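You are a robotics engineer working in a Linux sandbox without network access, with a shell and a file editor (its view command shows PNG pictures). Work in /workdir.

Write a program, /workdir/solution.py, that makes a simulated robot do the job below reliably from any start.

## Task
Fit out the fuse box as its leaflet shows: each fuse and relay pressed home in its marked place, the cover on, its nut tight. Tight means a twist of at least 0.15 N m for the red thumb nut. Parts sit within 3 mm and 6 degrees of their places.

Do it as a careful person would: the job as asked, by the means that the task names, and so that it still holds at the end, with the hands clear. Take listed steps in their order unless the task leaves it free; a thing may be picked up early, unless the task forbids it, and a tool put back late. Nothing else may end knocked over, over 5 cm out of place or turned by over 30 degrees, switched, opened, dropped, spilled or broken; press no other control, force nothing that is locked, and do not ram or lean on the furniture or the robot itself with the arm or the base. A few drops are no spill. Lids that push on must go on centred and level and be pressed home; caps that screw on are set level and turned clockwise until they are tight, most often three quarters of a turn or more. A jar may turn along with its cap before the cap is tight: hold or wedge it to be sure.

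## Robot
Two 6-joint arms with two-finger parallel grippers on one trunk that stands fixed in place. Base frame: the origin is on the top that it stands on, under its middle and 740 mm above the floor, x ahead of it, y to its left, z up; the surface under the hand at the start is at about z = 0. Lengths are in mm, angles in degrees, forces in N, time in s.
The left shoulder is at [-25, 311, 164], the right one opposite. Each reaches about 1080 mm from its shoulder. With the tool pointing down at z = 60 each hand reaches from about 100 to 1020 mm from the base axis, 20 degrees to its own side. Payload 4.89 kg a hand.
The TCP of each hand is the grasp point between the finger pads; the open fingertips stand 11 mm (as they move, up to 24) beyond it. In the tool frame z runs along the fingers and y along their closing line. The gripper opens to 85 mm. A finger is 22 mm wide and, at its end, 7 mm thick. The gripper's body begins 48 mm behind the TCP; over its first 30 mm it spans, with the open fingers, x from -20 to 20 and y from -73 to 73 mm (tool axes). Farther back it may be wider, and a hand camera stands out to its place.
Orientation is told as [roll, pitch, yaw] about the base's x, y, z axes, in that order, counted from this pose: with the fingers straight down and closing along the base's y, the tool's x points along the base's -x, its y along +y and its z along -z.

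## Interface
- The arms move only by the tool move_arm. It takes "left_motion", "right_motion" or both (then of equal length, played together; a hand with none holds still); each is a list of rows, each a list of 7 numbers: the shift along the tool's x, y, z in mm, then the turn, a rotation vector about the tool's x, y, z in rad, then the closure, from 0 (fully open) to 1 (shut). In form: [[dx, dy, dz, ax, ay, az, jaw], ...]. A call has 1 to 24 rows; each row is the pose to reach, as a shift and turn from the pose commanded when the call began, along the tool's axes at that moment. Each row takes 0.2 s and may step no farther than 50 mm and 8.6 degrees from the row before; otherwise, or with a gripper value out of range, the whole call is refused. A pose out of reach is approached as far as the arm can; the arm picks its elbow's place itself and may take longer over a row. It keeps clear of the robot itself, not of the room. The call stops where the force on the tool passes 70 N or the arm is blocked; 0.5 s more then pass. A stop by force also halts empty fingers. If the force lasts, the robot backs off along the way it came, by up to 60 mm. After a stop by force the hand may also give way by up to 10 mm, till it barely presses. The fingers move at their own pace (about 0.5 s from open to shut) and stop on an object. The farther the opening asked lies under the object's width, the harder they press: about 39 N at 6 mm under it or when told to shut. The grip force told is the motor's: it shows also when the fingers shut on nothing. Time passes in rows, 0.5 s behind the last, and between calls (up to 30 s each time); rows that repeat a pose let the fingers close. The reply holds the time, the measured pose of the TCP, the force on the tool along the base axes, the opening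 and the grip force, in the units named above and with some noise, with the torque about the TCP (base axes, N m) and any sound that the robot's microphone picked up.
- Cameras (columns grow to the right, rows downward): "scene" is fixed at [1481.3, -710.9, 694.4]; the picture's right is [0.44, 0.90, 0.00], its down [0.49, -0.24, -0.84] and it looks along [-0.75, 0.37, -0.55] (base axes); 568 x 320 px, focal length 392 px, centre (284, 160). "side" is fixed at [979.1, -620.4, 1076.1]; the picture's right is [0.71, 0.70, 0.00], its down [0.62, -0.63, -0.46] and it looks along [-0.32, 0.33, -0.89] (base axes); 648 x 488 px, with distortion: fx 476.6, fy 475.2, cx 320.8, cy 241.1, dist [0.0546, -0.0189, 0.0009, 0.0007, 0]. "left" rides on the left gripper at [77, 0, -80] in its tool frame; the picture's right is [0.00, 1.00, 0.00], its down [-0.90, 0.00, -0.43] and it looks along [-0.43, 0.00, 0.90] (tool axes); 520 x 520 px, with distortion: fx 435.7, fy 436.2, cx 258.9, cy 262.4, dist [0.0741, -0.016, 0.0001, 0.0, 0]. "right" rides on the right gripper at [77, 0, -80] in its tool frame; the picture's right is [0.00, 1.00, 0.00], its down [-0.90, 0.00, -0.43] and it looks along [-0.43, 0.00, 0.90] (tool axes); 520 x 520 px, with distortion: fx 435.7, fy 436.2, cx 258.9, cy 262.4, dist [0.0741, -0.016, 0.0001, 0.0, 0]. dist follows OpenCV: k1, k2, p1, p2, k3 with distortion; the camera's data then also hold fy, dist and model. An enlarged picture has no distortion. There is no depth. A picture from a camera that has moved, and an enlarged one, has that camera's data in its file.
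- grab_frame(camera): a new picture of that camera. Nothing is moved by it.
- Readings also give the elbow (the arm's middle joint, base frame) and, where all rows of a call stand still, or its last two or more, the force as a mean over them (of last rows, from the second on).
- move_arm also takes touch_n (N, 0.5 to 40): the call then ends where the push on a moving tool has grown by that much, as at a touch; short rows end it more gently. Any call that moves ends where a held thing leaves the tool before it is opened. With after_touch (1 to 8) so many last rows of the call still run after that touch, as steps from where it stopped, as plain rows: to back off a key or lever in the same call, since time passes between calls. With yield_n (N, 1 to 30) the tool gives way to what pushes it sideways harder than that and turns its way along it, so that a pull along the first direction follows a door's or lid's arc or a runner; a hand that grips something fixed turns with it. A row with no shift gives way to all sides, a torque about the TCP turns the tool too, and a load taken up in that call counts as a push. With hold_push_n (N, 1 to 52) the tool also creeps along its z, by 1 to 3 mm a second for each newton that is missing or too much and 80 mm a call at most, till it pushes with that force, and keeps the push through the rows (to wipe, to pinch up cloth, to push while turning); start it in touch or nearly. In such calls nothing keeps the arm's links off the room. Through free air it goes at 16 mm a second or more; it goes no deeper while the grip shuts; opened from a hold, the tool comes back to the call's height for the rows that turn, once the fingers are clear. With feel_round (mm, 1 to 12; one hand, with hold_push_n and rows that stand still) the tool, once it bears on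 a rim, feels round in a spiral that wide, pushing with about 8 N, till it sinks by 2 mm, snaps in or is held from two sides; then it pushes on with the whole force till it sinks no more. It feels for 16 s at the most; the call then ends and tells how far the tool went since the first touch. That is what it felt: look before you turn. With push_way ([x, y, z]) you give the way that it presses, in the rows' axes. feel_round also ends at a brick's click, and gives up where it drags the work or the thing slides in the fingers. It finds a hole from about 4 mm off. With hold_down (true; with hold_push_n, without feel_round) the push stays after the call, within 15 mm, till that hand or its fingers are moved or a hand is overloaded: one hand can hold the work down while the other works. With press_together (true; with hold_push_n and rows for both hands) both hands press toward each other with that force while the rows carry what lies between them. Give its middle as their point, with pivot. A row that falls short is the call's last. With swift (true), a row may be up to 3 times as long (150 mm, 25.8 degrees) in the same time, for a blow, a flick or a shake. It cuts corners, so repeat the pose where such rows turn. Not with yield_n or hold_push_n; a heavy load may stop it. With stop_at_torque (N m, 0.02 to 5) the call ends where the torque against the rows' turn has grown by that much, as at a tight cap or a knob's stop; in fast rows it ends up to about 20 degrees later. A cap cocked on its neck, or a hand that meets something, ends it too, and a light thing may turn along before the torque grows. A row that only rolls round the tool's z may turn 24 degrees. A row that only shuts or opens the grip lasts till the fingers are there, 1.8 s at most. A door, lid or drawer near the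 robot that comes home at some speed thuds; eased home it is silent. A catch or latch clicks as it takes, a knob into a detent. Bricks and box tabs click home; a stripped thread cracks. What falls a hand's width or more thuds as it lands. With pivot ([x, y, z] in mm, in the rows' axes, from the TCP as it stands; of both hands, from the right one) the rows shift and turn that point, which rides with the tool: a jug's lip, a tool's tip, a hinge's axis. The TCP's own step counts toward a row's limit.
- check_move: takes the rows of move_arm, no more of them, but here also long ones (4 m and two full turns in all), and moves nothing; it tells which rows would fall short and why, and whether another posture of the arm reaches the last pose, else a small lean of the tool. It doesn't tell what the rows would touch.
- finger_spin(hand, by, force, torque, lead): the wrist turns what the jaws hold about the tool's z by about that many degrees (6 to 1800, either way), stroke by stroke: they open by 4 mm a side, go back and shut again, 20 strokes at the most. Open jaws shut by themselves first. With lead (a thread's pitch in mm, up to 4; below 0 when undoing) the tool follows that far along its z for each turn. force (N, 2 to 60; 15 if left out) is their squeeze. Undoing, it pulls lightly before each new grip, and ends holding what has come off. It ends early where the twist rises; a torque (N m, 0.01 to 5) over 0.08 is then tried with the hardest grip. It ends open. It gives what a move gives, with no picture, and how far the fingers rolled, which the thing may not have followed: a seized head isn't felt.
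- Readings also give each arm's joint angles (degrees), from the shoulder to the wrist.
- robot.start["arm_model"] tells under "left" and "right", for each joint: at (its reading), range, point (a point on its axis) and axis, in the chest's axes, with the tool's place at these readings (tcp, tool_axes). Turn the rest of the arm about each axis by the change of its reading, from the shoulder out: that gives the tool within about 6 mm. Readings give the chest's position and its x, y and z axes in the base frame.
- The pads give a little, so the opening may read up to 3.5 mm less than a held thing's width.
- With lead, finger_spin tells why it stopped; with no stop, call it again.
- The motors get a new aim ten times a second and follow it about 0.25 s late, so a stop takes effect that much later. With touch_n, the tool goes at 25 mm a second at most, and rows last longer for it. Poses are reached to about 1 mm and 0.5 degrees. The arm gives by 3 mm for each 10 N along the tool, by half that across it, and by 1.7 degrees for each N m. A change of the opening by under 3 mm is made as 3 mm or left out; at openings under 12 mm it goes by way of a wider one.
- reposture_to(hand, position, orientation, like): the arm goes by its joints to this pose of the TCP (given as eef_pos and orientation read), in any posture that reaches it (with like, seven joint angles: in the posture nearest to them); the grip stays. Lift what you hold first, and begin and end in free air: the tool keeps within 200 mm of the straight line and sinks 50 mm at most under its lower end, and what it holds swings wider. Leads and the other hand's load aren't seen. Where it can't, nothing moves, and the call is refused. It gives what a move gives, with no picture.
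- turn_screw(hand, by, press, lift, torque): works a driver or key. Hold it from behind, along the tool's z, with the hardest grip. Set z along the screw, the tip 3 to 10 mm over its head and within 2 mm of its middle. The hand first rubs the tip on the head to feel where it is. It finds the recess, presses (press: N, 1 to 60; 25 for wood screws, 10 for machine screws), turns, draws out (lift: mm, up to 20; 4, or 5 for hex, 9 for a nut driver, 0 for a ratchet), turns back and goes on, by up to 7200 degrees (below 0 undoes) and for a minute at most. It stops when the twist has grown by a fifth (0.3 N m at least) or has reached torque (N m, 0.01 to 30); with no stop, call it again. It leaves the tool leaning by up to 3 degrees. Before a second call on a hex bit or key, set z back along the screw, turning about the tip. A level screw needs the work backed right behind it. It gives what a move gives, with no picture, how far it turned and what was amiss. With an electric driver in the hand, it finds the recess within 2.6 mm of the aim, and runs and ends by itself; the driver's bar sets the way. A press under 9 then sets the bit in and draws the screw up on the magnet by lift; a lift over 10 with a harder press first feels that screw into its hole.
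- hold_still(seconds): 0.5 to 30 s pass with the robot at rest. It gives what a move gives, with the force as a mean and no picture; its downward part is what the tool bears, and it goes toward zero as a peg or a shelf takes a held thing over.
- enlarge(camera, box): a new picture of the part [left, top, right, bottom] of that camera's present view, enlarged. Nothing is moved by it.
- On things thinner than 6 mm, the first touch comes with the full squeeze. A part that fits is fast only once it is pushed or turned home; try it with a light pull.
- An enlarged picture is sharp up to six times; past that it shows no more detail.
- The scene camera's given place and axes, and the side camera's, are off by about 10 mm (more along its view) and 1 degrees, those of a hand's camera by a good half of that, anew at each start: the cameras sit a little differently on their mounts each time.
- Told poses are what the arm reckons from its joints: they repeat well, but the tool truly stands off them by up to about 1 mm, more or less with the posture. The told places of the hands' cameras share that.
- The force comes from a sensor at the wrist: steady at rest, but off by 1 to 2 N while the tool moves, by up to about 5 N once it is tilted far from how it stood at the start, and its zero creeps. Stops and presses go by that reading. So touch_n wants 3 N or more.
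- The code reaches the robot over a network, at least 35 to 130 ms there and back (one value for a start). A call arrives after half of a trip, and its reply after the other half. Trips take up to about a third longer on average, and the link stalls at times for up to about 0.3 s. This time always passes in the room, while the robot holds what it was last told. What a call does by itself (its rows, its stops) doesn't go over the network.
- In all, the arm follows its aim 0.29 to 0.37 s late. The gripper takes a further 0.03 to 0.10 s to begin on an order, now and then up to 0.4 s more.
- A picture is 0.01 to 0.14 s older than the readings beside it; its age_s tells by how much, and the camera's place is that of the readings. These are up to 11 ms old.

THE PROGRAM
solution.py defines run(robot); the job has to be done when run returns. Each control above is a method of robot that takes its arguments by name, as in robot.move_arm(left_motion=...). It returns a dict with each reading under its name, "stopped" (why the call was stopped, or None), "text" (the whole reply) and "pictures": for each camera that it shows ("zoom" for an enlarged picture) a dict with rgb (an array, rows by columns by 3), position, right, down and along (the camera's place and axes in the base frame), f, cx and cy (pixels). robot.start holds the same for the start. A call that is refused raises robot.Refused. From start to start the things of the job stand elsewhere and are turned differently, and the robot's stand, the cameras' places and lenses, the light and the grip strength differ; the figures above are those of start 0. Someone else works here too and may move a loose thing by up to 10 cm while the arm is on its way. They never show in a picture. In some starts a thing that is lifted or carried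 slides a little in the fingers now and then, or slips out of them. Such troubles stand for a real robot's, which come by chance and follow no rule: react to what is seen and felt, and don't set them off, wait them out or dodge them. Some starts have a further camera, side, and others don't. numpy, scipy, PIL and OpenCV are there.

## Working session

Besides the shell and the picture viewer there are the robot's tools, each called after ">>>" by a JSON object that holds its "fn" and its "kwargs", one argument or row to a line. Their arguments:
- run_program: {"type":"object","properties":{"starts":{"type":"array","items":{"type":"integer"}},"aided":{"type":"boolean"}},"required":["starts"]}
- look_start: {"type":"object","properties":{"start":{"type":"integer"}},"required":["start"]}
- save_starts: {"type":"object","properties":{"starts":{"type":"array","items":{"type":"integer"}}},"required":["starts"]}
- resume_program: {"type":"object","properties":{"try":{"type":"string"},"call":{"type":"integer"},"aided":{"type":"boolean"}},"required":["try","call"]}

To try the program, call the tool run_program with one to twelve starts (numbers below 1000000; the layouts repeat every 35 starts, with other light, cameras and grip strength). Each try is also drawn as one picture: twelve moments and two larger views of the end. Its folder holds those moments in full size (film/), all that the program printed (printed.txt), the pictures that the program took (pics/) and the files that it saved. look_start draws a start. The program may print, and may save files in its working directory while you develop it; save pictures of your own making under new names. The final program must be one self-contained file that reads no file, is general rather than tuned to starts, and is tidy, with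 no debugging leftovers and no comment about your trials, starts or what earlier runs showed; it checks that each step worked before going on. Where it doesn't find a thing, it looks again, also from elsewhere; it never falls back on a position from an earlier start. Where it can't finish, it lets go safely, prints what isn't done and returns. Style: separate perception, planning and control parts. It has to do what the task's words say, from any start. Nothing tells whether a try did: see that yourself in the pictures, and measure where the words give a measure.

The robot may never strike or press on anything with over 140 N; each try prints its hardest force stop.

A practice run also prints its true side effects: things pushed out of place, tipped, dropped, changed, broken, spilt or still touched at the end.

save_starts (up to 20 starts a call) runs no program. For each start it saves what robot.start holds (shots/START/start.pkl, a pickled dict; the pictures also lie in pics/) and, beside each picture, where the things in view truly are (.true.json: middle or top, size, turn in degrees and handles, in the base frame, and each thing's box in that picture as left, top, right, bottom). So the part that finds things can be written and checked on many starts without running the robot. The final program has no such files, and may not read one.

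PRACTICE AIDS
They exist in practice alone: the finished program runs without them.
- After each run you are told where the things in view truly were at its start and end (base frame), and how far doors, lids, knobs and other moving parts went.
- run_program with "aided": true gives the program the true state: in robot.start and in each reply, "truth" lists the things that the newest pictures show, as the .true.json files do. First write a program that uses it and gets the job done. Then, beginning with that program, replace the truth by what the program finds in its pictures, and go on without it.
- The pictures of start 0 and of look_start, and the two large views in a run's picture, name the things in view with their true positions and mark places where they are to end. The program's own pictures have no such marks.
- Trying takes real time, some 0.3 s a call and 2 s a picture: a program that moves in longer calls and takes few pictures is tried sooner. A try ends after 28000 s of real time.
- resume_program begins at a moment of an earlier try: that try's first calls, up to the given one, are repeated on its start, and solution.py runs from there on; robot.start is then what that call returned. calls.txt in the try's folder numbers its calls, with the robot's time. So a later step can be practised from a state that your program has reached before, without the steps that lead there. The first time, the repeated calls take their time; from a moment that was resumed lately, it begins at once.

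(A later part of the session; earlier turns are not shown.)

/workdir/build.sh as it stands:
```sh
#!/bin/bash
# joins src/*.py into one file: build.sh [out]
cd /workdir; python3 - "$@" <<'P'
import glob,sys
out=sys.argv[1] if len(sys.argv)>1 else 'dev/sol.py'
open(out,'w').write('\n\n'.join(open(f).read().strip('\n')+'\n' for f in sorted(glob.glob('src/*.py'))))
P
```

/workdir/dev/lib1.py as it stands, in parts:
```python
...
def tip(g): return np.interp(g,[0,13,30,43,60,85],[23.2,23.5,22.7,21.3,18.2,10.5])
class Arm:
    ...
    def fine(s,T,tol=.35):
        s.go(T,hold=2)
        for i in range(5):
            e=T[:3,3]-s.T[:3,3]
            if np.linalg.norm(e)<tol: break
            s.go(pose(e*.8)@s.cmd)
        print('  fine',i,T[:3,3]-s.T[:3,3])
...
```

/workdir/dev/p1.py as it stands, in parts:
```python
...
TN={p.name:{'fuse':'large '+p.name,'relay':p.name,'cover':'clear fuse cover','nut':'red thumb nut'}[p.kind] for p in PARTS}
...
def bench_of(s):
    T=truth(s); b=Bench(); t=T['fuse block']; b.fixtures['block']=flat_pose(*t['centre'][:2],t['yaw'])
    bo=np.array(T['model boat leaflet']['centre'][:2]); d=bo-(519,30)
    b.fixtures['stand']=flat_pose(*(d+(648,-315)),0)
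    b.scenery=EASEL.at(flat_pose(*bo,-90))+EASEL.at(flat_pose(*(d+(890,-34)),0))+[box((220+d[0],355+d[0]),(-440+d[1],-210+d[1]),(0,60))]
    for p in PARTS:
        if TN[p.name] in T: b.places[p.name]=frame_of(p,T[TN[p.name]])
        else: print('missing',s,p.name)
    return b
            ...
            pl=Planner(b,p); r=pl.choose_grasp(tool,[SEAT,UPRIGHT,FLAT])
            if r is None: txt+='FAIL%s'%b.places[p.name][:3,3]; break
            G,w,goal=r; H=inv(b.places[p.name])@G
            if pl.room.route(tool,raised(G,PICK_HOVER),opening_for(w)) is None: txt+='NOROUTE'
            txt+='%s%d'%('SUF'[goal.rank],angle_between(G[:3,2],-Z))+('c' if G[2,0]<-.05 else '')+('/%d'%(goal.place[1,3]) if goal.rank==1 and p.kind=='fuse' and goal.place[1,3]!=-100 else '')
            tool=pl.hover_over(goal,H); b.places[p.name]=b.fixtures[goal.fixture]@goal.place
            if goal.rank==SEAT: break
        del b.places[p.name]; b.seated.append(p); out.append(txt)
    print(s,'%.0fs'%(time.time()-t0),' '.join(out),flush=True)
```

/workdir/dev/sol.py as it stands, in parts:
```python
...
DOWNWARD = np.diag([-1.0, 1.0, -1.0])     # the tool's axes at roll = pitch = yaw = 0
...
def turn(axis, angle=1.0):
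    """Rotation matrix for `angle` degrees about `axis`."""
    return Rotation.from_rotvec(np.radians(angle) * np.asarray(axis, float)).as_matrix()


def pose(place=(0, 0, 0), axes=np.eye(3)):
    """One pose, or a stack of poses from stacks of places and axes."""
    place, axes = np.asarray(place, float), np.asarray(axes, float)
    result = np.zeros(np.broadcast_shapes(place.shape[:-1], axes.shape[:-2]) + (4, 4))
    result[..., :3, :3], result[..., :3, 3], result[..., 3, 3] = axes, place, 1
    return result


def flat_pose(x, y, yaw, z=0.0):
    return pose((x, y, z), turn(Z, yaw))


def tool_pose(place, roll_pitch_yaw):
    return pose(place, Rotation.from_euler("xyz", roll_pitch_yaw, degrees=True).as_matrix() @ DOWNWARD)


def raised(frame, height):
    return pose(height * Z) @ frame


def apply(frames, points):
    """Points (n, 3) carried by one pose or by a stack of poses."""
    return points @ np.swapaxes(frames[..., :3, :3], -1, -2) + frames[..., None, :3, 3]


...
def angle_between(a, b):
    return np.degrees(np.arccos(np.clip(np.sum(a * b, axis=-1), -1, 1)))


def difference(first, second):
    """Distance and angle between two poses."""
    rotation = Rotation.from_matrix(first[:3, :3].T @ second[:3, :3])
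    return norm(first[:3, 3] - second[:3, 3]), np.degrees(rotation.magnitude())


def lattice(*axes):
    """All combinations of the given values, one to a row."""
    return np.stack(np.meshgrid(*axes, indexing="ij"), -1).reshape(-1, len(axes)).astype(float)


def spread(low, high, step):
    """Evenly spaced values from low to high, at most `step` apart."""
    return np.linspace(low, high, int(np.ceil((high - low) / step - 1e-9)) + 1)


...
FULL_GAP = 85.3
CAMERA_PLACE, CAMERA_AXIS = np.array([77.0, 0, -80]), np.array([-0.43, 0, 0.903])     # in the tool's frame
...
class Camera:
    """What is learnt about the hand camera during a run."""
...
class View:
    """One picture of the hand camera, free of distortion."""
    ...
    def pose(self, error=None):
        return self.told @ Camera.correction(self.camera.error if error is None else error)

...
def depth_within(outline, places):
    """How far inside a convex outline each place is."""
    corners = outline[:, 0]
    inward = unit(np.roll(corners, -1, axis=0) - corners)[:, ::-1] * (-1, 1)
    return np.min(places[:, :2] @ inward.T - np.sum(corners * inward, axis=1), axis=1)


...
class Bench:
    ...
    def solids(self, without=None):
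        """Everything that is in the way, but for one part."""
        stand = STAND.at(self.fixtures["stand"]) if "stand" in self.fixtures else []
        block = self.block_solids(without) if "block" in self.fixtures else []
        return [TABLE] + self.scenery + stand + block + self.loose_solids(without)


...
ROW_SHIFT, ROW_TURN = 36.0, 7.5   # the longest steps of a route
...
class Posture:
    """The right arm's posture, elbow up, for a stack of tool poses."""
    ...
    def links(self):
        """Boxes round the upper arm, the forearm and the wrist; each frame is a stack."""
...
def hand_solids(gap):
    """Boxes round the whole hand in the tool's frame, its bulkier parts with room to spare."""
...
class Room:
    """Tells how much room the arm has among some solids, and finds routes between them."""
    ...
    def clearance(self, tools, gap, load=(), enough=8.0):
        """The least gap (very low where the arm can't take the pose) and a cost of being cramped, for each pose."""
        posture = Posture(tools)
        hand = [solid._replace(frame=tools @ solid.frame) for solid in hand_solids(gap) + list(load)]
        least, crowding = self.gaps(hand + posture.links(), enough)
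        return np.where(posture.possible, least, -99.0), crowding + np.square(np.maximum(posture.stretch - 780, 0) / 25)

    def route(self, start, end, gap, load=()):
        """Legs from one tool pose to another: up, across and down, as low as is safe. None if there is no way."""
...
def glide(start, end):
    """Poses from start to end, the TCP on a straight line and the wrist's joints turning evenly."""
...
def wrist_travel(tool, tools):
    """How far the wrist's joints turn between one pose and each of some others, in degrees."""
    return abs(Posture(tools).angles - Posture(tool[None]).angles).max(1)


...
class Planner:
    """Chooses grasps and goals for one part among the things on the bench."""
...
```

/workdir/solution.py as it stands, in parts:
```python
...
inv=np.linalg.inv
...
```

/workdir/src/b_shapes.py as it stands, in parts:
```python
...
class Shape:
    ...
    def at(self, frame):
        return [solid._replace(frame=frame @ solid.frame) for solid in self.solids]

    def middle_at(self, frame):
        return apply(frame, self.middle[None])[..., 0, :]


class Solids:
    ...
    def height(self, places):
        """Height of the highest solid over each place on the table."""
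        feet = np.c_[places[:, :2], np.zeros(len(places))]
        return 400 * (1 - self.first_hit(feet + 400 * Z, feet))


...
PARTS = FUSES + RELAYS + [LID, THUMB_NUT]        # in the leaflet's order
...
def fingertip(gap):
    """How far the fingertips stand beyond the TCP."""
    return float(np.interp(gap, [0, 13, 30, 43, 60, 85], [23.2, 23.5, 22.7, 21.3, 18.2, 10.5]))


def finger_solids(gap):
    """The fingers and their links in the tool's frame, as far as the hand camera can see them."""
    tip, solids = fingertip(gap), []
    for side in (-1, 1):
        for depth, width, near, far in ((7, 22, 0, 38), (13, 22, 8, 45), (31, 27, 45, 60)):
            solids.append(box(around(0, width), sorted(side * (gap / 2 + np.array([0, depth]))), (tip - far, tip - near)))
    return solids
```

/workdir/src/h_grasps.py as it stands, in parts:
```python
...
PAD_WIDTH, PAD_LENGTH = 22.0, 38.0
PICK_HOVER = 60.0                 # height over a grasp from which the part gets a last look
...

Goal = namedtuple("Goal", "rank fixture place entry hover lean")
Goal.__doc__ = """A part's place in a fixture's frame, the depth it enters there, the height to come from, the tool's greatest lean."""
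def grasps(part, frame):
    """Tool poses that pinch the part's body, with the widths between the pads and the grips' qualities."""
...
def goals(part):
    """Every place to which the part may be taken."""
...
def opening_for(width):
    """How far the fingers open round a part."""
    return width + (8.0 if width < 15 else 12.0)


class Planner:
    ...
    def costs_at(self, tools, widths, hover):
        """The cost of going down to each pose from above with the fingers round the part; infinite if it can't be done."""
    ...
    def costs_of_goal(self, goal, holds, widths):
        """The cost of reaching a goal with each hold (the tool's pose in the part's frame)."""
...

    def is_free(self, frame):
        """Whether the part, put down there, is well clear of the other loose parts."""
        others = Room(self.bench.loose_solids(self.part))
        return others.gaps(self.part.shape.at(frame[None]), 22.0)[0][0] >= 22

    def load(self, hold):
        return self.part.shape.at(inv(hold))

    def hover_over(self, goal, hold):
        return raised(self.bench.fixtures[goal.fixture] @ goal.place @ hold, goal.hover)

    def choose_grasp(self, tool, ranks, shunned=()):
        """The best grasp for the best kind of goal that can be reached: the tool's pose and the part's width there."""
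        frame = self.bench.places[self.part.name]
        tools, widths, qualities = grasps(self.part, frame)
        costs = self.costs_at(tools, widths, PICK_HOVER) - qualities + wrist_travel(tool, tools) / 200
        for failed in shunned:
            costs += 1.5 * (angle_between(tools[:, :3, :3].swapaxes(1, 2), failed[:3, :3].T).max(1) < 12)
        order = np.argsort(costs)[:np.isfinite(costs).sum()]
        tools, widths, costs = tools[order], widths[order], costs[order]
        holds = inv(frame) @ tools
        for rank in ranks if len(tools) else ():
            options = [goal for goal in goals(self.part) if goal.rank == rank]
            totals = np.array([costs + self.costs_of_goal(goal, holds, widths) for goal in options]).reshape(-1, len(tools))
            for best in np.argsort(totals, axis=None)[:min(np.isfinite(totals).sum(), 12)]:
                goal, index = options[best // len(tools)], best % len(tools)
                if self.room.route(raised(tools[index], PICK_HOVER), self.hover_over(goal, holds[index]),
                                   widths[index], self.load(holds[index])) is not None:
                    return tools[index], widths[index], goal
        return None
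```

View /workdir/v/t.png

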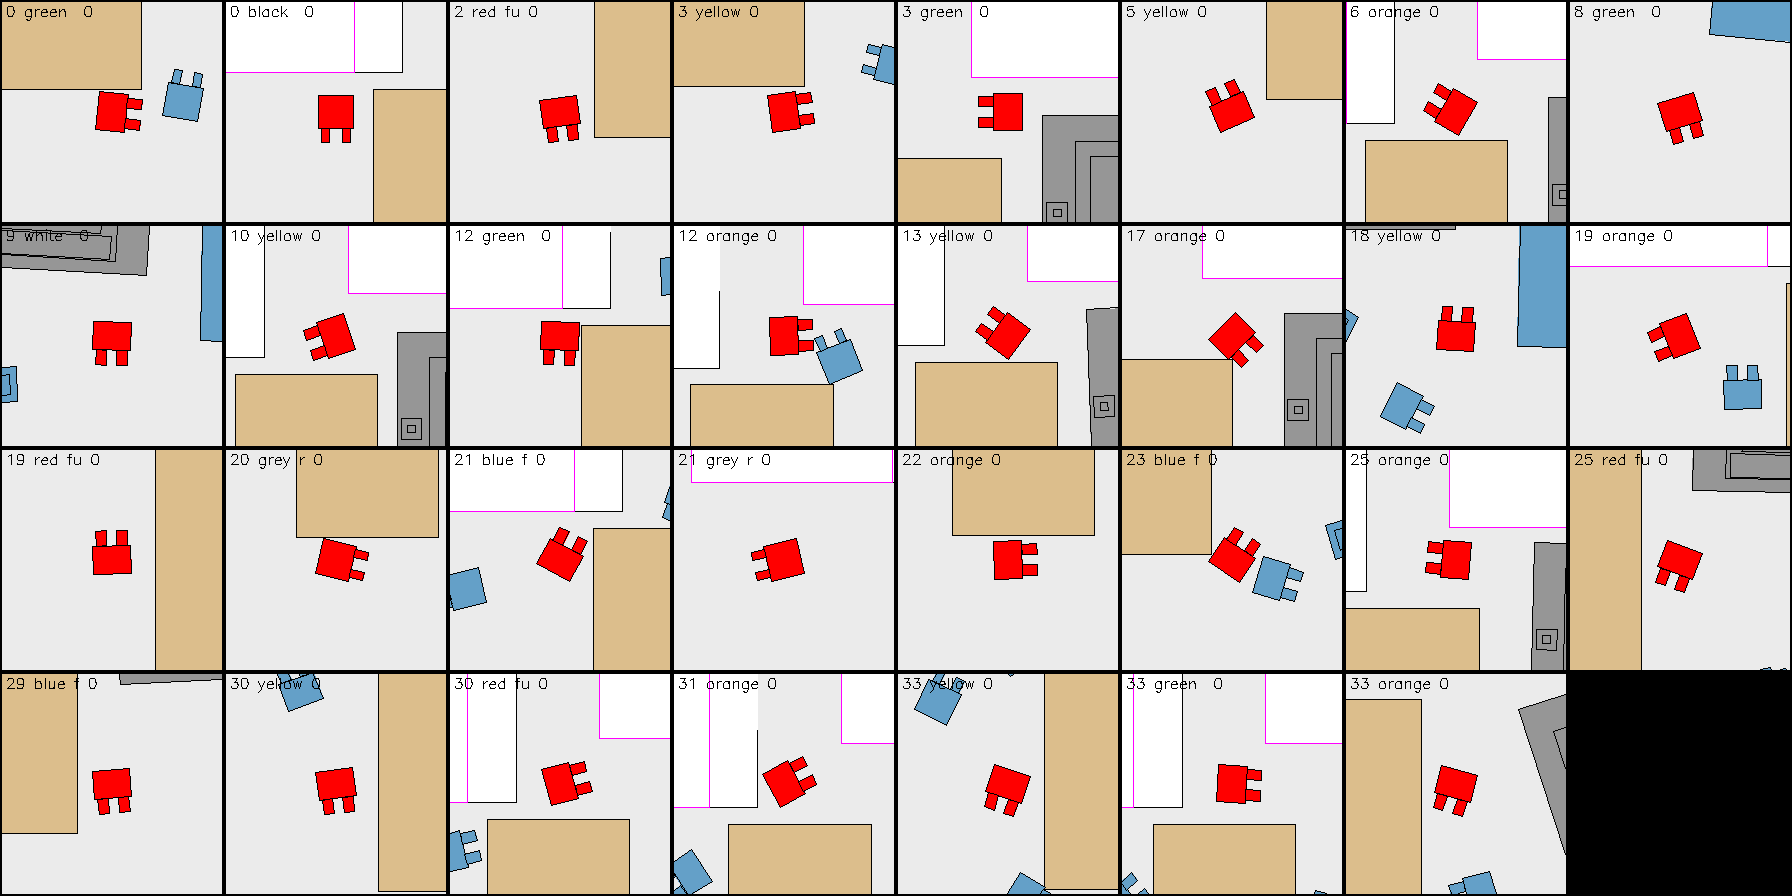

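```bash
cd /workdir && cat runs/010_start0/printed.txt | cut -c1-330; cat runs/011_start0/printed.txt | tail -12 | cut -c1-700
```

```text
in [674.0, -437.3, 35.0] [1.3, 74.8, -89.2] F [1.0, 1.9, 0.8] [0.01, -0.04, 0.18] gap 29.2 38.1 stopped in row 10 (right hand): the force on the tool change {}
[ 790.2 -264.9   65. ]
[3, 3, 4] [ 0.1  0.1  0.2  0.4  0.3  0.2 -0.3 -0.3  0.2 -0.1 -0.3 -0.2  0.  -0.2  0.5  0.  -0.1 -0.2]
[2, 2, 2] [ 0.2  0.  -0.2 -0.1 -0.2  0.5 -0.2 -0.1  0.4  0.1  0.2  0.3  0.2  0.1 -0.1 -0.1  0.3  0.4]
[0, 4, 0] [ 0.2  0.1  0.5 -0.2  0.   0.2 -0.2  0.3 -0.1  0.   0.4  0.  -0.1  0.1 -0.4 -0.1  0.2 -0.1]
[6, 6, 6] [ 0.2  0.2  0.   0.3 -0.1 -0.1 -0.3  0.4  0.4 -0.2  0.2  0.3 -0.4  0.3  0.   0.3 -0.1  0.5]
touch [789.8, -264.2, 74.0] [0.0, 0.0, 93.7] F [-0.1, 0.4, 0.7] [0.03, 0.02, 0.02] gap 9.2 38.7 stopped in row 8 (right hand): the force on the tool changed {}
push15 [789.8, -264.1, 64.8] [0.0, 0.0, 93.7] F [-2.6, -0.3, 8.2] [0.09, 0.08, 0.01] gap 9.2 38.7  {'heard': 'snap'}
push25 [790.0, -264.2, 64.4] [-0.1, -0.1, 93.7] F [-5.7, 1.1, 24.4] [0.14, 0.22, 0.0] gap 9.2 39.2  {}
push35 [790.3, -264.5, 62.0] [-0.1, 0.0, 93.7] F [-9.0, 0.7, 33.8] [0.11, 0.29, -0.01] gap 9.2 38.6  {}
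eased [790.3, -264.5, 62.0] [-0.1, 0.0, 93.7] F [-9.0, 0.9, 33.8] [0.09, 0.27, -0.01] gap 9.2 39.0  {}
in [674.4, -437.6, 33.7] [-0.6, 75.2, -90.9] F [0.9, 2.7, 0.8] [-0.05, -0.03, 0.17] gap 29.2 38.7 stopped in row 11 (right hand): the force on the tool change {'stops so far': '1, the hardest at 70 N'}
[ 873.1 -260.6   64.6]
touch [873.0, -260.6, 67.8] [0.0, -0.2, 93.9] F [0.5, -0.1, 0.7] [0.0, 0.03, -0.01] gap 9.2 38.5 stopped in row 12 (right hand): the force on the tool change {'stops so far': '1, the hardest at 70 N'}
feel [870.7, -259.1, 56.5] [0.2, 0.1, 93.9] F [-0.2, -0.9, 3.5] [0.02, 0.05, 0.0] gap 9.2 38.9 stopped in row 9 (right hand): it sank and bears again, or i {'the right tool went since the first touch': [-2.4, 1.4, -11.2], 'stops so far': '1, the hardest at 70 N'}
eased [870.7, -259.1, 56.5] [0.2, 0.1, 93.9] F [-0.2, -0.6, 3.3] [-0.01, 0.06, -0.02] gap 9.2 39.1  {'stops so far': '1, the hardest at 70 N'}
relay [734.5, -454.4, 32.3] [-0.1, -14.9, 79.9] F [0.8, 0.5, 0.1] [-0.06, 0.07, 0.01] gap 39.7 0.1  {'stops so far': '1, the hardest at 70 N'}
grip [734.5, -454.4, 32.5] [-0.1, -14.9, 79.9] F [0.7, 0.0, 0.6] [0.01, 0.06, 0.01] gap 28.1 38.8  {'stops so far': '1, the hardest at 70 N'}
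stand [646.0, -413.1, 49.4] [0.0, 75.3, -89.9] F [1.1, 1.9, 0.9] [0.01, -0.05, 0.2] gap 28.1 39.1 stopped in row 6 (right hand): the force on the tool changed {'stops so far': '1, the hardest at 70 N'}
[ 646.3 -413.5   49.1]
grip2 [646.0, -395.5, 59.7] [-0.2, 0.4, -0.2] F [0.6, 0.0, 0.3] [-0.01, 0.02, 0.0] gap 28.1 38.6  {'stops so far': '1, the hardest at 70 N'}
[ 895.2 -212.2   64.7]
touch [894.3, -213.0, 73.1] [0.2, 0.4, 93.4] F [0.5, 0.2, 0.2] [0.03, 0.12, 0.03] gap 28.1 39.6 stopped in row 6 (right hand): the force on the tool changed {'stops so far': '1, the hardest at 70 N'}
feel [894.2, -211.9, 64.3] [0.2, 0.2, 93.5] F [-0.6, -0.2, 2.6] [0.01, -0.02, 0.02] gap 28.1 38.2 stopped in row 9 (right hand): it sank and bears again, or i {'the right tool went since the first touch': [-0.4, 0.4, -8.5], 'heard': 'snap', 'stops so far': '1, the hardest at 70 N'}
right_wrist_force: [0.8, -0.2, -0.2]
right_mean force: [0.75, 0.09, -0.03]
right_moment: [0.0, 0.09, -0.01]
right_finger_gap: 41.3
right_finger_force: 0.1
right_joint angles: [3.4, 49.1, 0.0, 53.8, 103.1, 89.7, 94.9]
right_elbow: [380.2, -393.9, 441.8]
chest position: [0.1, -0.0, 163.9]
chest axes: [[1.0, 0.0, 0.0], [0.0, 1.0, 0.0], [0.0, 0.0, 1.0]]
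fingers rolled: 305.0
strokes: 4
stopped: the twist at the wrist rose to the torque asked for
```

```bash
cd /workdir && cat > src/i_control.py <<'E'
# ======================================================================
# Control: moving the right hand
# ======================================================================

ROWS_A_CALL = 22


class Setback(Exception):
    """A step didn't go as planned; the job goes on from a fresh look."""


class Arm:
    """The right arm, its gripper and its camera."""

    def __init__(self, robot):
        self.robot, self.reply, self.camera = robot, robot.start, Camera()
        self.aim = self.tool          # the pose last commanded
        self.opening = self.gap       # the opening last commanded
        self.heard = ""               # sounds since the last listen()

    @property
    def tool(self):
        return tool_pose(self.reply["right_eef_pos"], self.reply["right_orientation"])

    @property
    def gap(self):
        return self.reply["right_finger_gap"]

    @property
    def force(self):
        return np.array(self.reply["right_wrist_force"])

    def call(self, control, **arguments):
        try:
            self.reply = control(**arguments)
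        except self.robot.Refused as refusal:
            raise Setback(f"a move was refused: {refusal}")
        self.heard += str(self.reply.get("heard") or "")
        return self.reply["stopped"]

    def listen(self):
        heard, self.heard = self.heard, ""
        return heard

    def follow(self, tools, **options):
        """Moves through the poses, a row each; gives the reason if it was stopped."""
        for first in range(0, len(tools), ROWS_A_CALL):
            batch = np.array(tools[first:first + ROWS_A_CALL])
            steps = inv(self.aim) @ batch
            closure = np.full(len(steps), np.clip(1 - self.opening / FULL_GAP, 0, 1))
            rows = np.c_[steps[:, :3, 3], Rotation.from_matrix(steps[:, :3, :3]).as_rotvec(), closure]
            stopped = self.call(self.robot.move_arm, right_motion=rows.tolist(), **options)
            self.aim = self.tool if stopped or "hold_push_n" in options else batch[-1]
            if stopped:
                return stopped
        return None

    def travel(self, legs):
        """Follows the legs of a route through free air, pausing at each corner."""
        stopped = self.follow([tool for leg in legs for tool in (*leg[1:], leg[-1])])
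        miss, twist = difference(self.aim, self.tool)
        if miss > 1.8 or twist > 1.0:
            self.aim = self.tool
        if stopped or miss > 10 or twist > 4:
            raise Setback(f"the arm didn't arrive ({stopped or 'out of reach'})")

    def shift(self, vector, step=ROW_SHIFT, **options):
        """A straight move from the pose last commanded."""
        shares = spread(0, 1, step / max(norm(vector), 1e-3))[1:, None]
        return self.follow([*(pose(shares * vector) @ self.aim), pose(vector) @ self.aim], **options)

    def settle(self, target, tolerance=0.4):
        """Brings the TCP exactly to a pose close by. Short hops free the joints, which stick a little."""
        self.travel([glide(self.aim, target)])
        for number in range(4):
            error = (self.tool - target)[:3, 3]
            if norm(error * (1, 1, 0.5)) < tolerance:
                break
            if number:
                self.aim = pose(0.7 * error) @ self.aim
            self.follow([pose((2, 2, 3)) @ target, target, target])

    def lower(self, depth, careful=10.0, touch=4.0):
        """Goes down by `depth`, slowly over the last part, until something is touched; tells whether it was."""
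        drops = np.r_[spread(0, depth - careful, 5.0)[1:] if depth > careful else [],
                      spread(max(depth - careful, 0), depth, 1.5)[1:], depth]
        return self.follow(pose(-drops[:, None] * Z) @ self.aim, touch_n=touch) is not None

    def grip(self, opening):
        self.opening = opening
        self.follow([self.aim] * 2)

    def push_down(self, force, rows=8, **options):
        """Presses straight down with a steady force, whichever way the tool leans."""
        return self.follow([self.aim] * rows, hold_push_n=force, push_way=(-self.aim[2, :3]).tolist(), **options)

    def picture(self, point=None, size=None):
        """A picture of the whole view, or an enlarged one that is `size` mm wide at a point."""
        if point is None:
            picture = self.robot.grab_frame(camera="right")["pictures"]["right"]
        else:
            wide = self.robot.start["pictures"]["right"]
            x, y, z = apply(inv(self.tool), point[None])[0] - CAMERA_PLACE
            depth, (height, width) = np.array([x, y, z]) @ CAMERA_AXIS, wide["rgb"].shape[:2]
            half = np.clip(wide["f"] * size / 2 / depth, width / 12, min(width, height) / 2 - 1)
            middle = np.array([wide["cx"], wide["cy"]]) + wide["f"] / depth * np.array([y, np.cross(CAMERA_AXIS, Y) @ (x, y, z)])
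            middle = np.clip(middle, half, np.array([width, height]) - half - 1)
            corners = np.r_[middle - half, middle + half].round().astype(int).tolist()
            picture = self.robot.enlarge(camera="right", box=corners)["pictures"]["zoom"]
        return View(picture, self.tool, self.gap, self.camera)

    def park_left_hand(self):
        """Lifts the left hand and takes it aside, out of the right arm's way."""
        rows = [[0, 0, -30 * step, 0, 0, 0, 0] for step in (1, 2, 3)] + [[0, 40 * step, -90, 0, 0, 0, 0] for step in range(1, 7)]
        self.call(self.robot.move_arm, left_motion=rows)
E
cat > dev/e9.py <<'E'
import pickle
np.set_printoptions(suppress=True,precision=1,linewidth=200)
def run(robot):
    a=Arm(robot); a.park_left_hand(); log=[]
    def go(T): a.travel([glide(a.aim,T)])
    def truth(name):
        r=robot.grab_frame(camera='side'); t=[t for t in r['truth'] if t['name']==name]
        return (t[0]['centre'],t[0]['yaw'],t[0]['tilt']) if t else None
    B=flat_pose(856.9,-237.4,3.745)
    # back of finger on the stud
    a.opening=0; R=turn(X,55)@DOWNWARD
    go(pose((700,-400,320),DOWNWARD)); go(pose((850,-330,200),R))
    for d in (2,6,10,15,20,26,33,40):
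        # finger-back point at d from the tip, y offset 7, above the stud's far... 
        side=R[:,1] if R[2,1]<0 else -R[:,1]
        edge=np.array([B[0,3],B[1,3]+2.5*np.sign(-side[1]),93])
        T=pose(edge-(23.3-d)*R[:,2]-7*side,R)
        go(raised(T,32)); hit=a.lower(36,26,3.0); q=apply(inv(a.tool),edge[None])[0]
        print('back',d,hit,'from tip %.1f out %.1f'%(23.3-q[2],abs(q[1]))); a.shift(25*Z)
    print(truth('fuse block'))
    go(pose((850,-400,200),DOWNWARD))
    # drags
    for name,c,h,R,v,F in (('large green fuse',(680.5,-454.5),9.2,DOWNWARD,(0,-18,0),6),('large white fuse',(875,-424),9.2,turn(Y,-35)@DOWNWARD,(-20,25,0),6),('large orange fuse',(810,-452),9.2,turn(X,35)@DOWNWARD,(0,30,0),4),('black relay',(564,-211),28,turn(X,30)@DOWNWARD,(-15,-50,0),6)):
        corners=lattice([-11,11],[-7,7],[23.3])@R.T; low=corners[corners[:,2]<corners[:,2].min()+.1].mean(0)
        T=pose(np.array([*c,h])-low,R); t0=truth(name)
        go(raised(a.aim,130-a.aim[2,3])); go(raised(T,90)); go(raised(T,8)); hit=a.lower(12); print(name,hit,(a.tool-T)[:3,3])
        n=int(norm(v)/4)+1; rows=[a.aim]*3+[pose(np.array(v)*k/n)@a.aim for k in range(1,n+1)]
        st=a.follow(rows+rows[-1:],hold_push_n=F,push_way=(-a.aim[2,:3]).tolist()); print(st,(a.tool-T)[:3,3],a.force)
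        a.shift(60*Z); go(raised(a.aim,130-a.aim[2,3])); go(pose((720,-400,250),turn(Z,90)@DOWNWARD)); print('   ',t0,truth(name),v)
    # pinch head to blades
    for name,c,yb,lean in (('large red fuse',(562,-429),11,0),('large blue fuse',(486,-423),154,20)):
        R=turn(Z,yb-90)@turn(Y,lean)@DOWNWARD
        T=pose(np.array([*c,1.8+11*np.sin(np.radians(lean))])-22.4*R[:,2],R)
        a.opening=44; go(raised(T,100)); go(raised(T,8)); hit=a.lower(8); a.grip(0); print(name,hit,a.gap); a.shift(50*Z); print(a.gap); a.picture(a.tool[:3,3],90); a.shift(-42*Z); a.lower(10); a.grip(44); a.shift(100*Z)
    go(pose((720,-400,250),turn(Z,90)@DOWNWARD))
E
./build.sh && cat dev/sol.py dev/e9.py > solution.py && python3 -c "import ast;ast.parse(open('solution.py').read())"
```

```text
(no output)
```

>>> {"fn": "run_program", "kwargs": {
  "starts": [0],
  "aided": true
}}

```text
start 0: the program ran to its end; ended at 171 s after 91 calls; force stops 0; side effects: none; picture: runs/012_start0/film.png
truly, at the start (base frame, mm): fuse block middle [856.0, -236.0, 47.0], turned 4.0 degrees; clear fuse cover middle [1066.0, -268.0, 34.0], turned 83.0 degrees; large yellow fuse middle [503.0, -317.0, 4.0], turned -162.0 degrees; large green fuse middle [686.0, -455.0, 4.0], turned -6.0 degrees; large orange fuse middle [807.0, -448.0, 4.0], turned 119.0 degrees; large red fuse middle [562.0, -429.0, 4.0], turned 11.0 degrees; large blue fuse middle [486.0, -423.0, 4.0], turned 154.0 degrees; large white fuse middle [874.0, -419.0, 4.0], turned 102.0 degrees; black relay middle [564.0, -216.0, 14.0], turned -90.0 degrees; grey relay middle [736.0, -441.0, 14.0], turned 80.0 degrees; red thumb nut middle [1000.0, -430.0, 8.0], turned 145.0 degrees; model water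 can middle [325.0, -403.0, 25.0], turned -90.0 degrees; mushroom vent middle [325.0, -351.0, 20.0], turned -90.0 degrees; model chimney middle [325.0, -299.0, 30.0], turned -90.0 degrees; bow board middle [255.0, -403.0, 32.0], turned -90.0 degrees; model boat leaflet middle [519.0, 30.0, 133.0], turned -90.0 degrees
truly, at the end (base frame, mm): fuse block middle [856.0, -236.0, 47.0], turned 4.0 degrees; clear fuse cover middle [1066.0, -268.0, 34.0], turned 83.0 degrees; large yellow fuse middle [503.0, -317.0, 4.0], turned -162.0 degrees; large green fuse middle [686.0, -472.0, 4.0], turned -6.0 degrees; large orange fuse middle [807.0, -419.0, 4.0], turned 119.0 degrees; large red fuse middle [556.0, -432.0, 4.0], turned 11.0 degrees; large blue fuse middle [481.0, -424.0, 4.0], turned 158.0 degrees; large white fuse middle [854.0, -394.0, 4.0], turned 102.0 degrees; black relay middle [549.0, -266.0, 14.0], turned -90.0 degrees; grey relay middle [736.0, -441.0, 14.0], turned 80.0 degrees; red thumb nut middle [1000.0, -430.0, 8.0], turned 145.0 degrees; fuse stand middle [651.0, -314.0, 9.0], turned 1.0 degrees; model boat leaflet middle [519.0, 30.0, 133.0], turned -90.0 degrees; fuse box leaflet middle [911.0, -38.0, 133.0], turned 1.0 degrees; red cabin middle [340.0, 330.0, 21.0], turned -90.0 degrees
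back 2 True from tip 3.1 out 5.4
back 6 True from tip 5.1 out 8.5
back 10 True from tip 7.7 out 10.1
back 15 True from tip 11.4 out 11.2
back 20 True from tip 17.5 out 11.8
back 26 True from tip 22.4 out 11.9
back 33 True from tip 29.4 out 11.8
back 40 True from tip 36.2 out 12.7
([856.0, -236.0, 47.0], 4.0, 0)
large green fuse True [-0.1 -1.1 -0.2]
None [  0.6 -18.7  -0.6] [0.  1.7 6.8]
    ([686.0, -455.0, 4.0], -6.0, 88) ([686.0, -472.0, 4.0], -6.0, 88) (0, -18, 0)
large white fuse True [ 0.8 -0.5 -1.8]
None [-18.4  23.7  -2.1] [ 1.8 -2.1  5.8]
    ([874.0, -419.0, 4.0], 102.0, 88) ([854.0, -394.0, 4.0], 102.0, 88) (-20, 25, 0)
large orange fuse False [ 1.   0.  -3.3]
None [ 1.  29.7 -3.4] [ 1.3 -0.4  2.7]
    ([807.0, -448.0, 4.0], 119.0, 88) ([807.0, -419.0, 4.0], 119.0, 88) (0, 30, 0)
black relay True [ 0.4  0.1 -2.4]
None [-14.4 -49.   -2.2] [1.8 2.9 5.7]
    ([564.0, -216.0, 14.0], -90.0, 90) ([549.0, -266.0, 14.0], -90.0, 90) (-15, -50, 0)
large red fuse True 0.0
0.0
large blue fuse False 23.2
23.2
```

```bash
cd /workdir
python3 - <<'P'
p='/workdir/src/b_shapes.py'; s=open(p).read()
s=s.replace("((7, 22, 0, 38), (13, 22, 8, 45), (31, 27, 45, 60))","((7.5, 22, 0, 38), (10, 22, 4, 38), (12.2, 22, 8, 45), (31, 27, 42, 60))")
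open(p,'w').write(s)

p='/workdir/src/h_grasps.py'; s=open(p).read()
s=s.replace("return width + (8.0 if width < 15 else 12.0)","return width + (7.5 if width < 15 else 11.0)")
s=s.replace('''                    return tools[index], widths[index], goal
        return None
''','''                    return Hold(holds[index], widths[index])
        return None

    def choose_goal(self, tool, hold, ranks):
        """The best goal for a part that is in the hand."""
        options = [goal for goal in goals(self.part) if goal.rank in ranks]
        costs = np.array([100 * goal.rank + self.cost_of_goal(goal, hold) for goal in options])
        costs += wrist_travel(tool, np.array([self.hover_over(goal, hold.tool) for goal in options])) / 200
        for index in np.argsort(costs)[:min(np.isfinite(costs).sum(), 12)]:
            if self.room.route(tool, self.hover_over(options[index], hold.tool), hold.width, self.load(hold.tool)) is not None:
                return options[index]
        return None

    def choose_slide(self):
        """The shift over the table that best frees a part for a grasp; None if there is none."""
        frame, shape = self.bench.places[self.part.name], self.part.shape
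        shifts = np.array([length * turn(Z, angle) @ X for length in (12, 22, 35, 55, 80, 120) for angle in np.arange(0, 360, 22.5)])
        ends = shape.middle_at(frame) + shifts
        sweeps = pose(np.linspace(0, 1, 9)[:, None, None] * shifts + 1.5 * Z).reshape(-1, 4, 4) @ frame
        gaps = self.room.gaps(shape.at(sweeps), 1.0)[0].reshape(9, -1)
        underneath = self.room.solids.height(np.r_[ends, shape.middle_at(frame)[None]])
        usable = ((gaps.min(0) >= gaps[0] - 0.3) & (depth_within(self.bench.outline, ends) > 18)
                  & (abs(underneath[:-1] - underneath[-1]) < 6))
        tools, widths, qualities = grasps(self.part, frame)
        sample = np.argsort(-qualities)[:len(tools) // 2:max(len(tools) // 120, 1)]
        shifts = shifts[usable]
        trials = (pose(shifts)[:, None] @ tools[sample]).reshape(-1, 4, 4)
        costs = self.costs_at(trials, np.tile(widths[sample], len(shifts)), PICK_HOVER).reshape(-1, len(sample))
        costs = np.sort(costs - qualities[sample], axis=1)[:, min(3, len(sample) - 1)] + norm(shifts, axis=1) / 60
        for index in np.argsort(costs)[:min(np.isfinite(costs).sum(), 10)]:
            tool = self.pressing_pose(frame, shifts[index])
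            if tool is not None:
                return tool, shifts[index]
        return None

    def pressing_pose(self, frame, shift):
        """The tool's pose with its shut fingertips on top of the part, such that it can move by `shift`."""
        body = self.part.shape.at(frame)[0]
        top = body.frame[:3, 3] + Z * min(body.half / np.maximum(abs(body.frame[2, :3]), 1e-6))
        angles = lattice(np.arange(-45, 31, 15), np.arange(-30, 46, 15), np.arange(-180, 180, 30))
        axes = Rotation.from_euler("YXZ", angles, degrees=True).as_matrix() @ DOWNWARD
        corners = lattice([-PAD_WIDTH / 2, PAD_WIDTH / 2], [-7, 7], [fingertip(0)]) @ axes.swapaxes(1, 2)
        lowest = corners[..., 2:] < corners[..., 2:].min(1, keepdims=True) + 0.1
        tools = pose(top - (corners * lowest).sum(1) / lowest.sum(1), axes)
        costs = angle_between(axes[:, :, 2], -Z) / 20
        for offset in (0 * shift, shift / 2, shift, PICK_HOVER * Z, shift + PICK_HOVER * Z):
            least, crowding = self.room.clearance(pose(offset) @ tools, 0.0)
            costs += np.where(least > 2, crowding, np.inf)
        return tools[costs.argmin()] if np.isfinite(costs.min()) else None
''')
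s=s.replace('''    def is_free(self, frame):''','''    def cost_of_goal(self, goal, hold):
        return self.costs_of_goal(goal, hold.tool[None], np.array([hold.width]))[0]

    def can_grasp(self, hold):
        grasp = self.bench.places[self.part.name] @ hold.tool
        return np.isfinite(self.costs_at(grasp[None], np.array([hold.width]), PICK_HOVER)[0])

    def is_free(self, frame):''')
s=s.replace('''Goal = namedtuple(''','''Hold = namedtuple("Hold", "tool width")      # the tool's pose in the part's frame, and the width between the pads
Goal = namedtuple(''')
s=s.replace("""the tool's pose and the part's width there.""","""None if there is none.""")
s=s.replace("can be reached: None","can be reached; None")
open(p,'w').write(s)

p='/workdir/dev/p1.py'; s=open(p).read()
s=s.replace("""            if r is None: txt+='FAIL%s'%b.places[p.name][:3,3]; break
            G,w,goal=r; H=inv(b.places[p.name])@G
""","""            if r is None:
                d=pl.choose_slide()
                if d is None: txt+='FAIL%s'%b.places[p.name][:3,3]; break
                txt+='D%d/%d'%(norm(d[1]),angle_between(d[0][:3,2],-Z)); b.places[p.name]=pose(d[1])@b.places[p.name]
                if pl.room.route(tool,raised(d[0],PICK_HOVER),0) is None: txt+='NOROUTE'
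                tool=pose(d[1])@raised(d[0],PICK_HOVER); continue
            H,w=r; G=b.places[p.name]@H; goal=pl.choose_goal(raised(G,PICK_HOVER),r,[0,1,2])
""").replace("range(4)","range(5)")
s=s.replace("    for p in PARTS:\n        if TN","    b.outline=cv2.convexHull(np.float32(lattice([0,1110+d[0]],[-490+d[1],400])))\n    for p in PARTS:\n        if TN")
s=s.replace("out.append(txt)","out+=[txt]*any(k in txt for k in ('D','FAIL','NO','FF'))")
open(p,'w').write(s)
P
./build.sh && cd dev && export OMP_NUM_THREADS=1 OPENBLAS_NUM_THREADS=1 && (python3 p1.py $(seq 0 17) > /tmp/a.txt & python3 p1.py $(seq 18 34) > /tmp/b.txt; wait; cat /tmp/a.txt /tmp/b.txt)
```

```text
0 17s gre:FAIL[ 691.  -455.5    4.6] bla:D11/29F37U22cS0
1 14s 
2 12s red:D12/0U22cS0
3 16s yel:D35/0U22c/-20S0 gre:FAIL[ 697.  -157.     4.6]
4 12s 
5 13s yel:D12/0U45/-60S0
6 12s ora:D35/15NOROUTEF14U45S0
7 13s 
8 11s gre:D35/15U22cS0
9 11s whi:D22/14U22cS0
10 10s yel:FAIL[ 660.3 -166.6    4.6]
11 15s 
12 14s gre:D80/21F0U45/20S0 ora:FAIL[ 626.  -204.8    4.6]
13 16s yel:D22/29U29cS0
14 13s 
15 11s 
16 12s 
17 14s ora:D22/15F14U22cS0
18 11s yel:D35/14U22cS0
19 18s ora:D35/21F0U45S0
20 11s gre:D21/0U22cS0
21 14s blu:D34/21NOROUTEU22cS0 gre:D21/0F7cU37S0
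22 12s ora:D21/0U22c/-20S0
23 12s blu:D21/0U22cS0
24 16s blu:D12/0NOROUTENOROUTEF7U22cS0
25 18s ora:D35/15U22cS0
26 13s 
27 13s 
28 12s 
29 19s blu:D12/0U22cS0
30 10s red:FAIL[ 659.8 -162.7    4.6]
31 11s ora:FAIL[ 645.4 -156.7    4.6]
32 11s 
33 13s yel:D12/0U22cS0 gre:D80/21F7U22cS0 ora:D12/0U22cS0
34 12s ora:NOROUTEF37cU45S0
```

```bash
cd /workdir/dev && cat > p3.py <<'E'
from p2 import *
import pickle
for s in [35,36,37,38,39,40,41,42,43,44,46]:
    t=pickle.load(open(f'/workdir/runs/008_start{s}/log.pkl','rb'))['truth']['fuse box leaflet']; print(s-35,t['centre'],t['yaw'],end='; ')
print()
for s,i in ((3,1),(10,0),(12,2),(30,3),(31,2),(6,2),(34,2),(24,4)):
    b=bench_of(s); p=PARTS[i]
    for q in PARTS[:i]: del b.places[q.name]; b.seated.append(q)
    pl=Planner(b,p); T,w,q=grasps(p,b.places[p.name]); S=b.solids(p)
    l=np.minimum(pl.room.clearance(T,40)[0],pl.room.clearance(raised(T,60),40)[0]); print('#',s,p.name,b.places[p.name][:3,3])
    for k in np.argsort(-l)[:60:20]:
        out=[]
        for h in (0,60):
            G=raised(T[k],h)[None]; M=[m._replace(frame=G@m.frame) for m in hand_solids(40)]+Posture(G).links()
            for a,m in enumerate(M):
                for c,o in enumerate(S):
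                    g=Room([o]).gaps([m],8.)[0][0]
                    if g<1: out.append((h,a,c,round(float(g),1)))
        print('  lean %.0f'%angle_between(T[k][:3,2],-Z),T[k][:3,0],out)
E
python3 p3.py
```

```text
0 [911.0, -38.0, 133.0] 1.0; 1 [870.0, -31.0, 133.0] 0.0; 2 [870.0, -31.0, 133.0] 0.0; 3 [870.0, -31.0, 133.0] 0.0; 4 [869.0, -38.0, 133.0] 1.0; 5 [867.0, -32.0, 133.0] -1.0; 6 [889.0, -33.0, 133.0] 0.0; 7 [820.0, -82.0, 133.0] 1.0; 8 [870.0, -81.0, 133.0] 0.0; 9 [919.0, -40.0, 133.0] 2.0; 11 [870.0, -31.0, 133.0] 0.0; 
# 3 green fuse [ 697.  -157.     4.6]
  lean 8 [-1.  -0.   0.1] [(0, 9, 6, -3.4), (0, 10, 6, -2.0), (0, 18, 2, -1.7)]
  lean 8 [-1.  -0.   0.1] [(0, 4, 6, 0.6), (0, 5, 6, 0.4), (0, 6, 6, 0.5), (0, 7, 6, 0.9), (0, 9, 6, -4.5), (0, 10, 6, -3.1)]
  lean 15 [-1.  -0.   0.3] [(0, 9, 6, -4.7), (0, 10, 6, -3.6)]
# 10 yellow fuse [ 660.3 -166.6    4.6]
  lean 23 [-0.9 -0.3  0.4] [(0, 0, 10, -4.1), (0, 1, 10, -5.2), (0, 2, 10, -4.2), (0, 10, 6, -4.1)]
  lean 23 [-0.9 -0.3  0.4] [(0, 0, 10, -2.6), (0, 1, 10, -4.5), (0, 2, 10, -4.4), (0, 9, 6, -3.5), (0, 10, 6, -8.8)]
  lean 15 [-0.9 -0.3  0.3] [(0, 2, 10, 0.2), (0, 5, 6, 0.6), (0, 6, 6, 0.5), (0, 7, 6, -2.0), (0, 9, 6, -9.9), (0, 10, 6, -10.4), (0, 18, 2, -4.8)]
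# 12 orange fuse [ 626.  -204.8    4.6]
  lean 15 [-1.  -0.   0.3] [(0, 7, 6, -0.9), (0, 9, 6, -7.2), (0, 10, 6, -6.3), (0, 18, 2, -7.2)]
  lean 23 [-0.9 -0.   0.4] [(0, 7, 6, -1.9), (0, 9, 6, -8.9), (0, 10, 6, -8.5)]
  lean 23 [-0.9 -0.   0.4] [(0, 7, 6, -3.1), (0, 9, 6, -10.1), (0, 10, 6, -9.7)]
# 30 red fuse [ 659.8 -162.7    4.6]
  lean 23 [-0.9 -0.2  0.4] [(0, 0, 10, -1.6), (0, 1, 10, -3.6), (0, 2, 10, -3.1), (0, 10, 6, -3.4)]
  lean 30 [-0.8 -0.2  0.5] [(0, 0, 10, -3.8), (0, 1, 10, -4.6), (0, 2, 10, -4.6), (0, 9, 6, 0.7), (0, 10, 6, -6.0)]
  lean 30 [-0.8 -0.2  0.5] [(0, 0, 10, -2.6), (0, 1, 10, -3.5), (0, 2, 10, -3.6), (0, 9, 6, -2.8), (0, 10, 6, -9.2)]
# 31 orange fuse [ 645.4 -156.7    4.6]
  lean 23 [-0.8 -0.4  0.4] [(0, 9, 3, -1.8), (0, 10, 3, -2.3), (0, 13, 6, -2.0), (0, 18, 2, -2.4)]
  lean 30 [-0.8 -0.4  0.5] [(0, 0, 10, -2.2), (0, 1, 10, -1.8), (0, 2, 10, -0.4), (0, 7, 3, -3.8), (0, 9, 3, -8.0), (0, 10, 3, -6.7), (0, 13, 6, -4.1)]
  lean 23 [-0.8 -0.4  0.4] [(0, 0, 10, -1.2), (0, 1, 10, -2.4), (0, 2, 10, -0.5), (0, 7, 3, -4.4), (0, 9, 3, -12.4), (0, 10, 3, -9.4), (0, 18, 2, -4.5)]
# 6 orange fuse [ 653.7 -165.5    4.6]
  lean 23 [ 0.8 -0.5 -0.4] [(0, 4, 10, -3.0), (0, 5, 10, -5.1), (0, 6, 10, -5.6)]
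  lean 38 [-0.7  0.4  0.6] [(0, 0, 10, -4.5), (0, 1, 10, -6.5), (0, 2, 10, -6.8)]
  lean 30 [-0.8  0.4  0.5] [(0, 0, 10, -3.6), (0, 1, 10, -5.7), (0, 2, 10, -7.5)]
# 34 orange fuse [ 490.5 -233.3    4.6]
  lean 30 [-0.8  0.4  0.5] []
  lean 38 [-0.7  0.4  0.6] []
  lean 30 [ 0.8 -0.4 -0.5] []
# 24 blue fuse [ 559.4 -244.4    4.6]
  lean 8 [ 0.9 -0.5 -0.1] []
  lean 8 [ 0.9 -0.5 -0.1] []
  lean 15 [ 0.8 -0.5 -0.3] []
```

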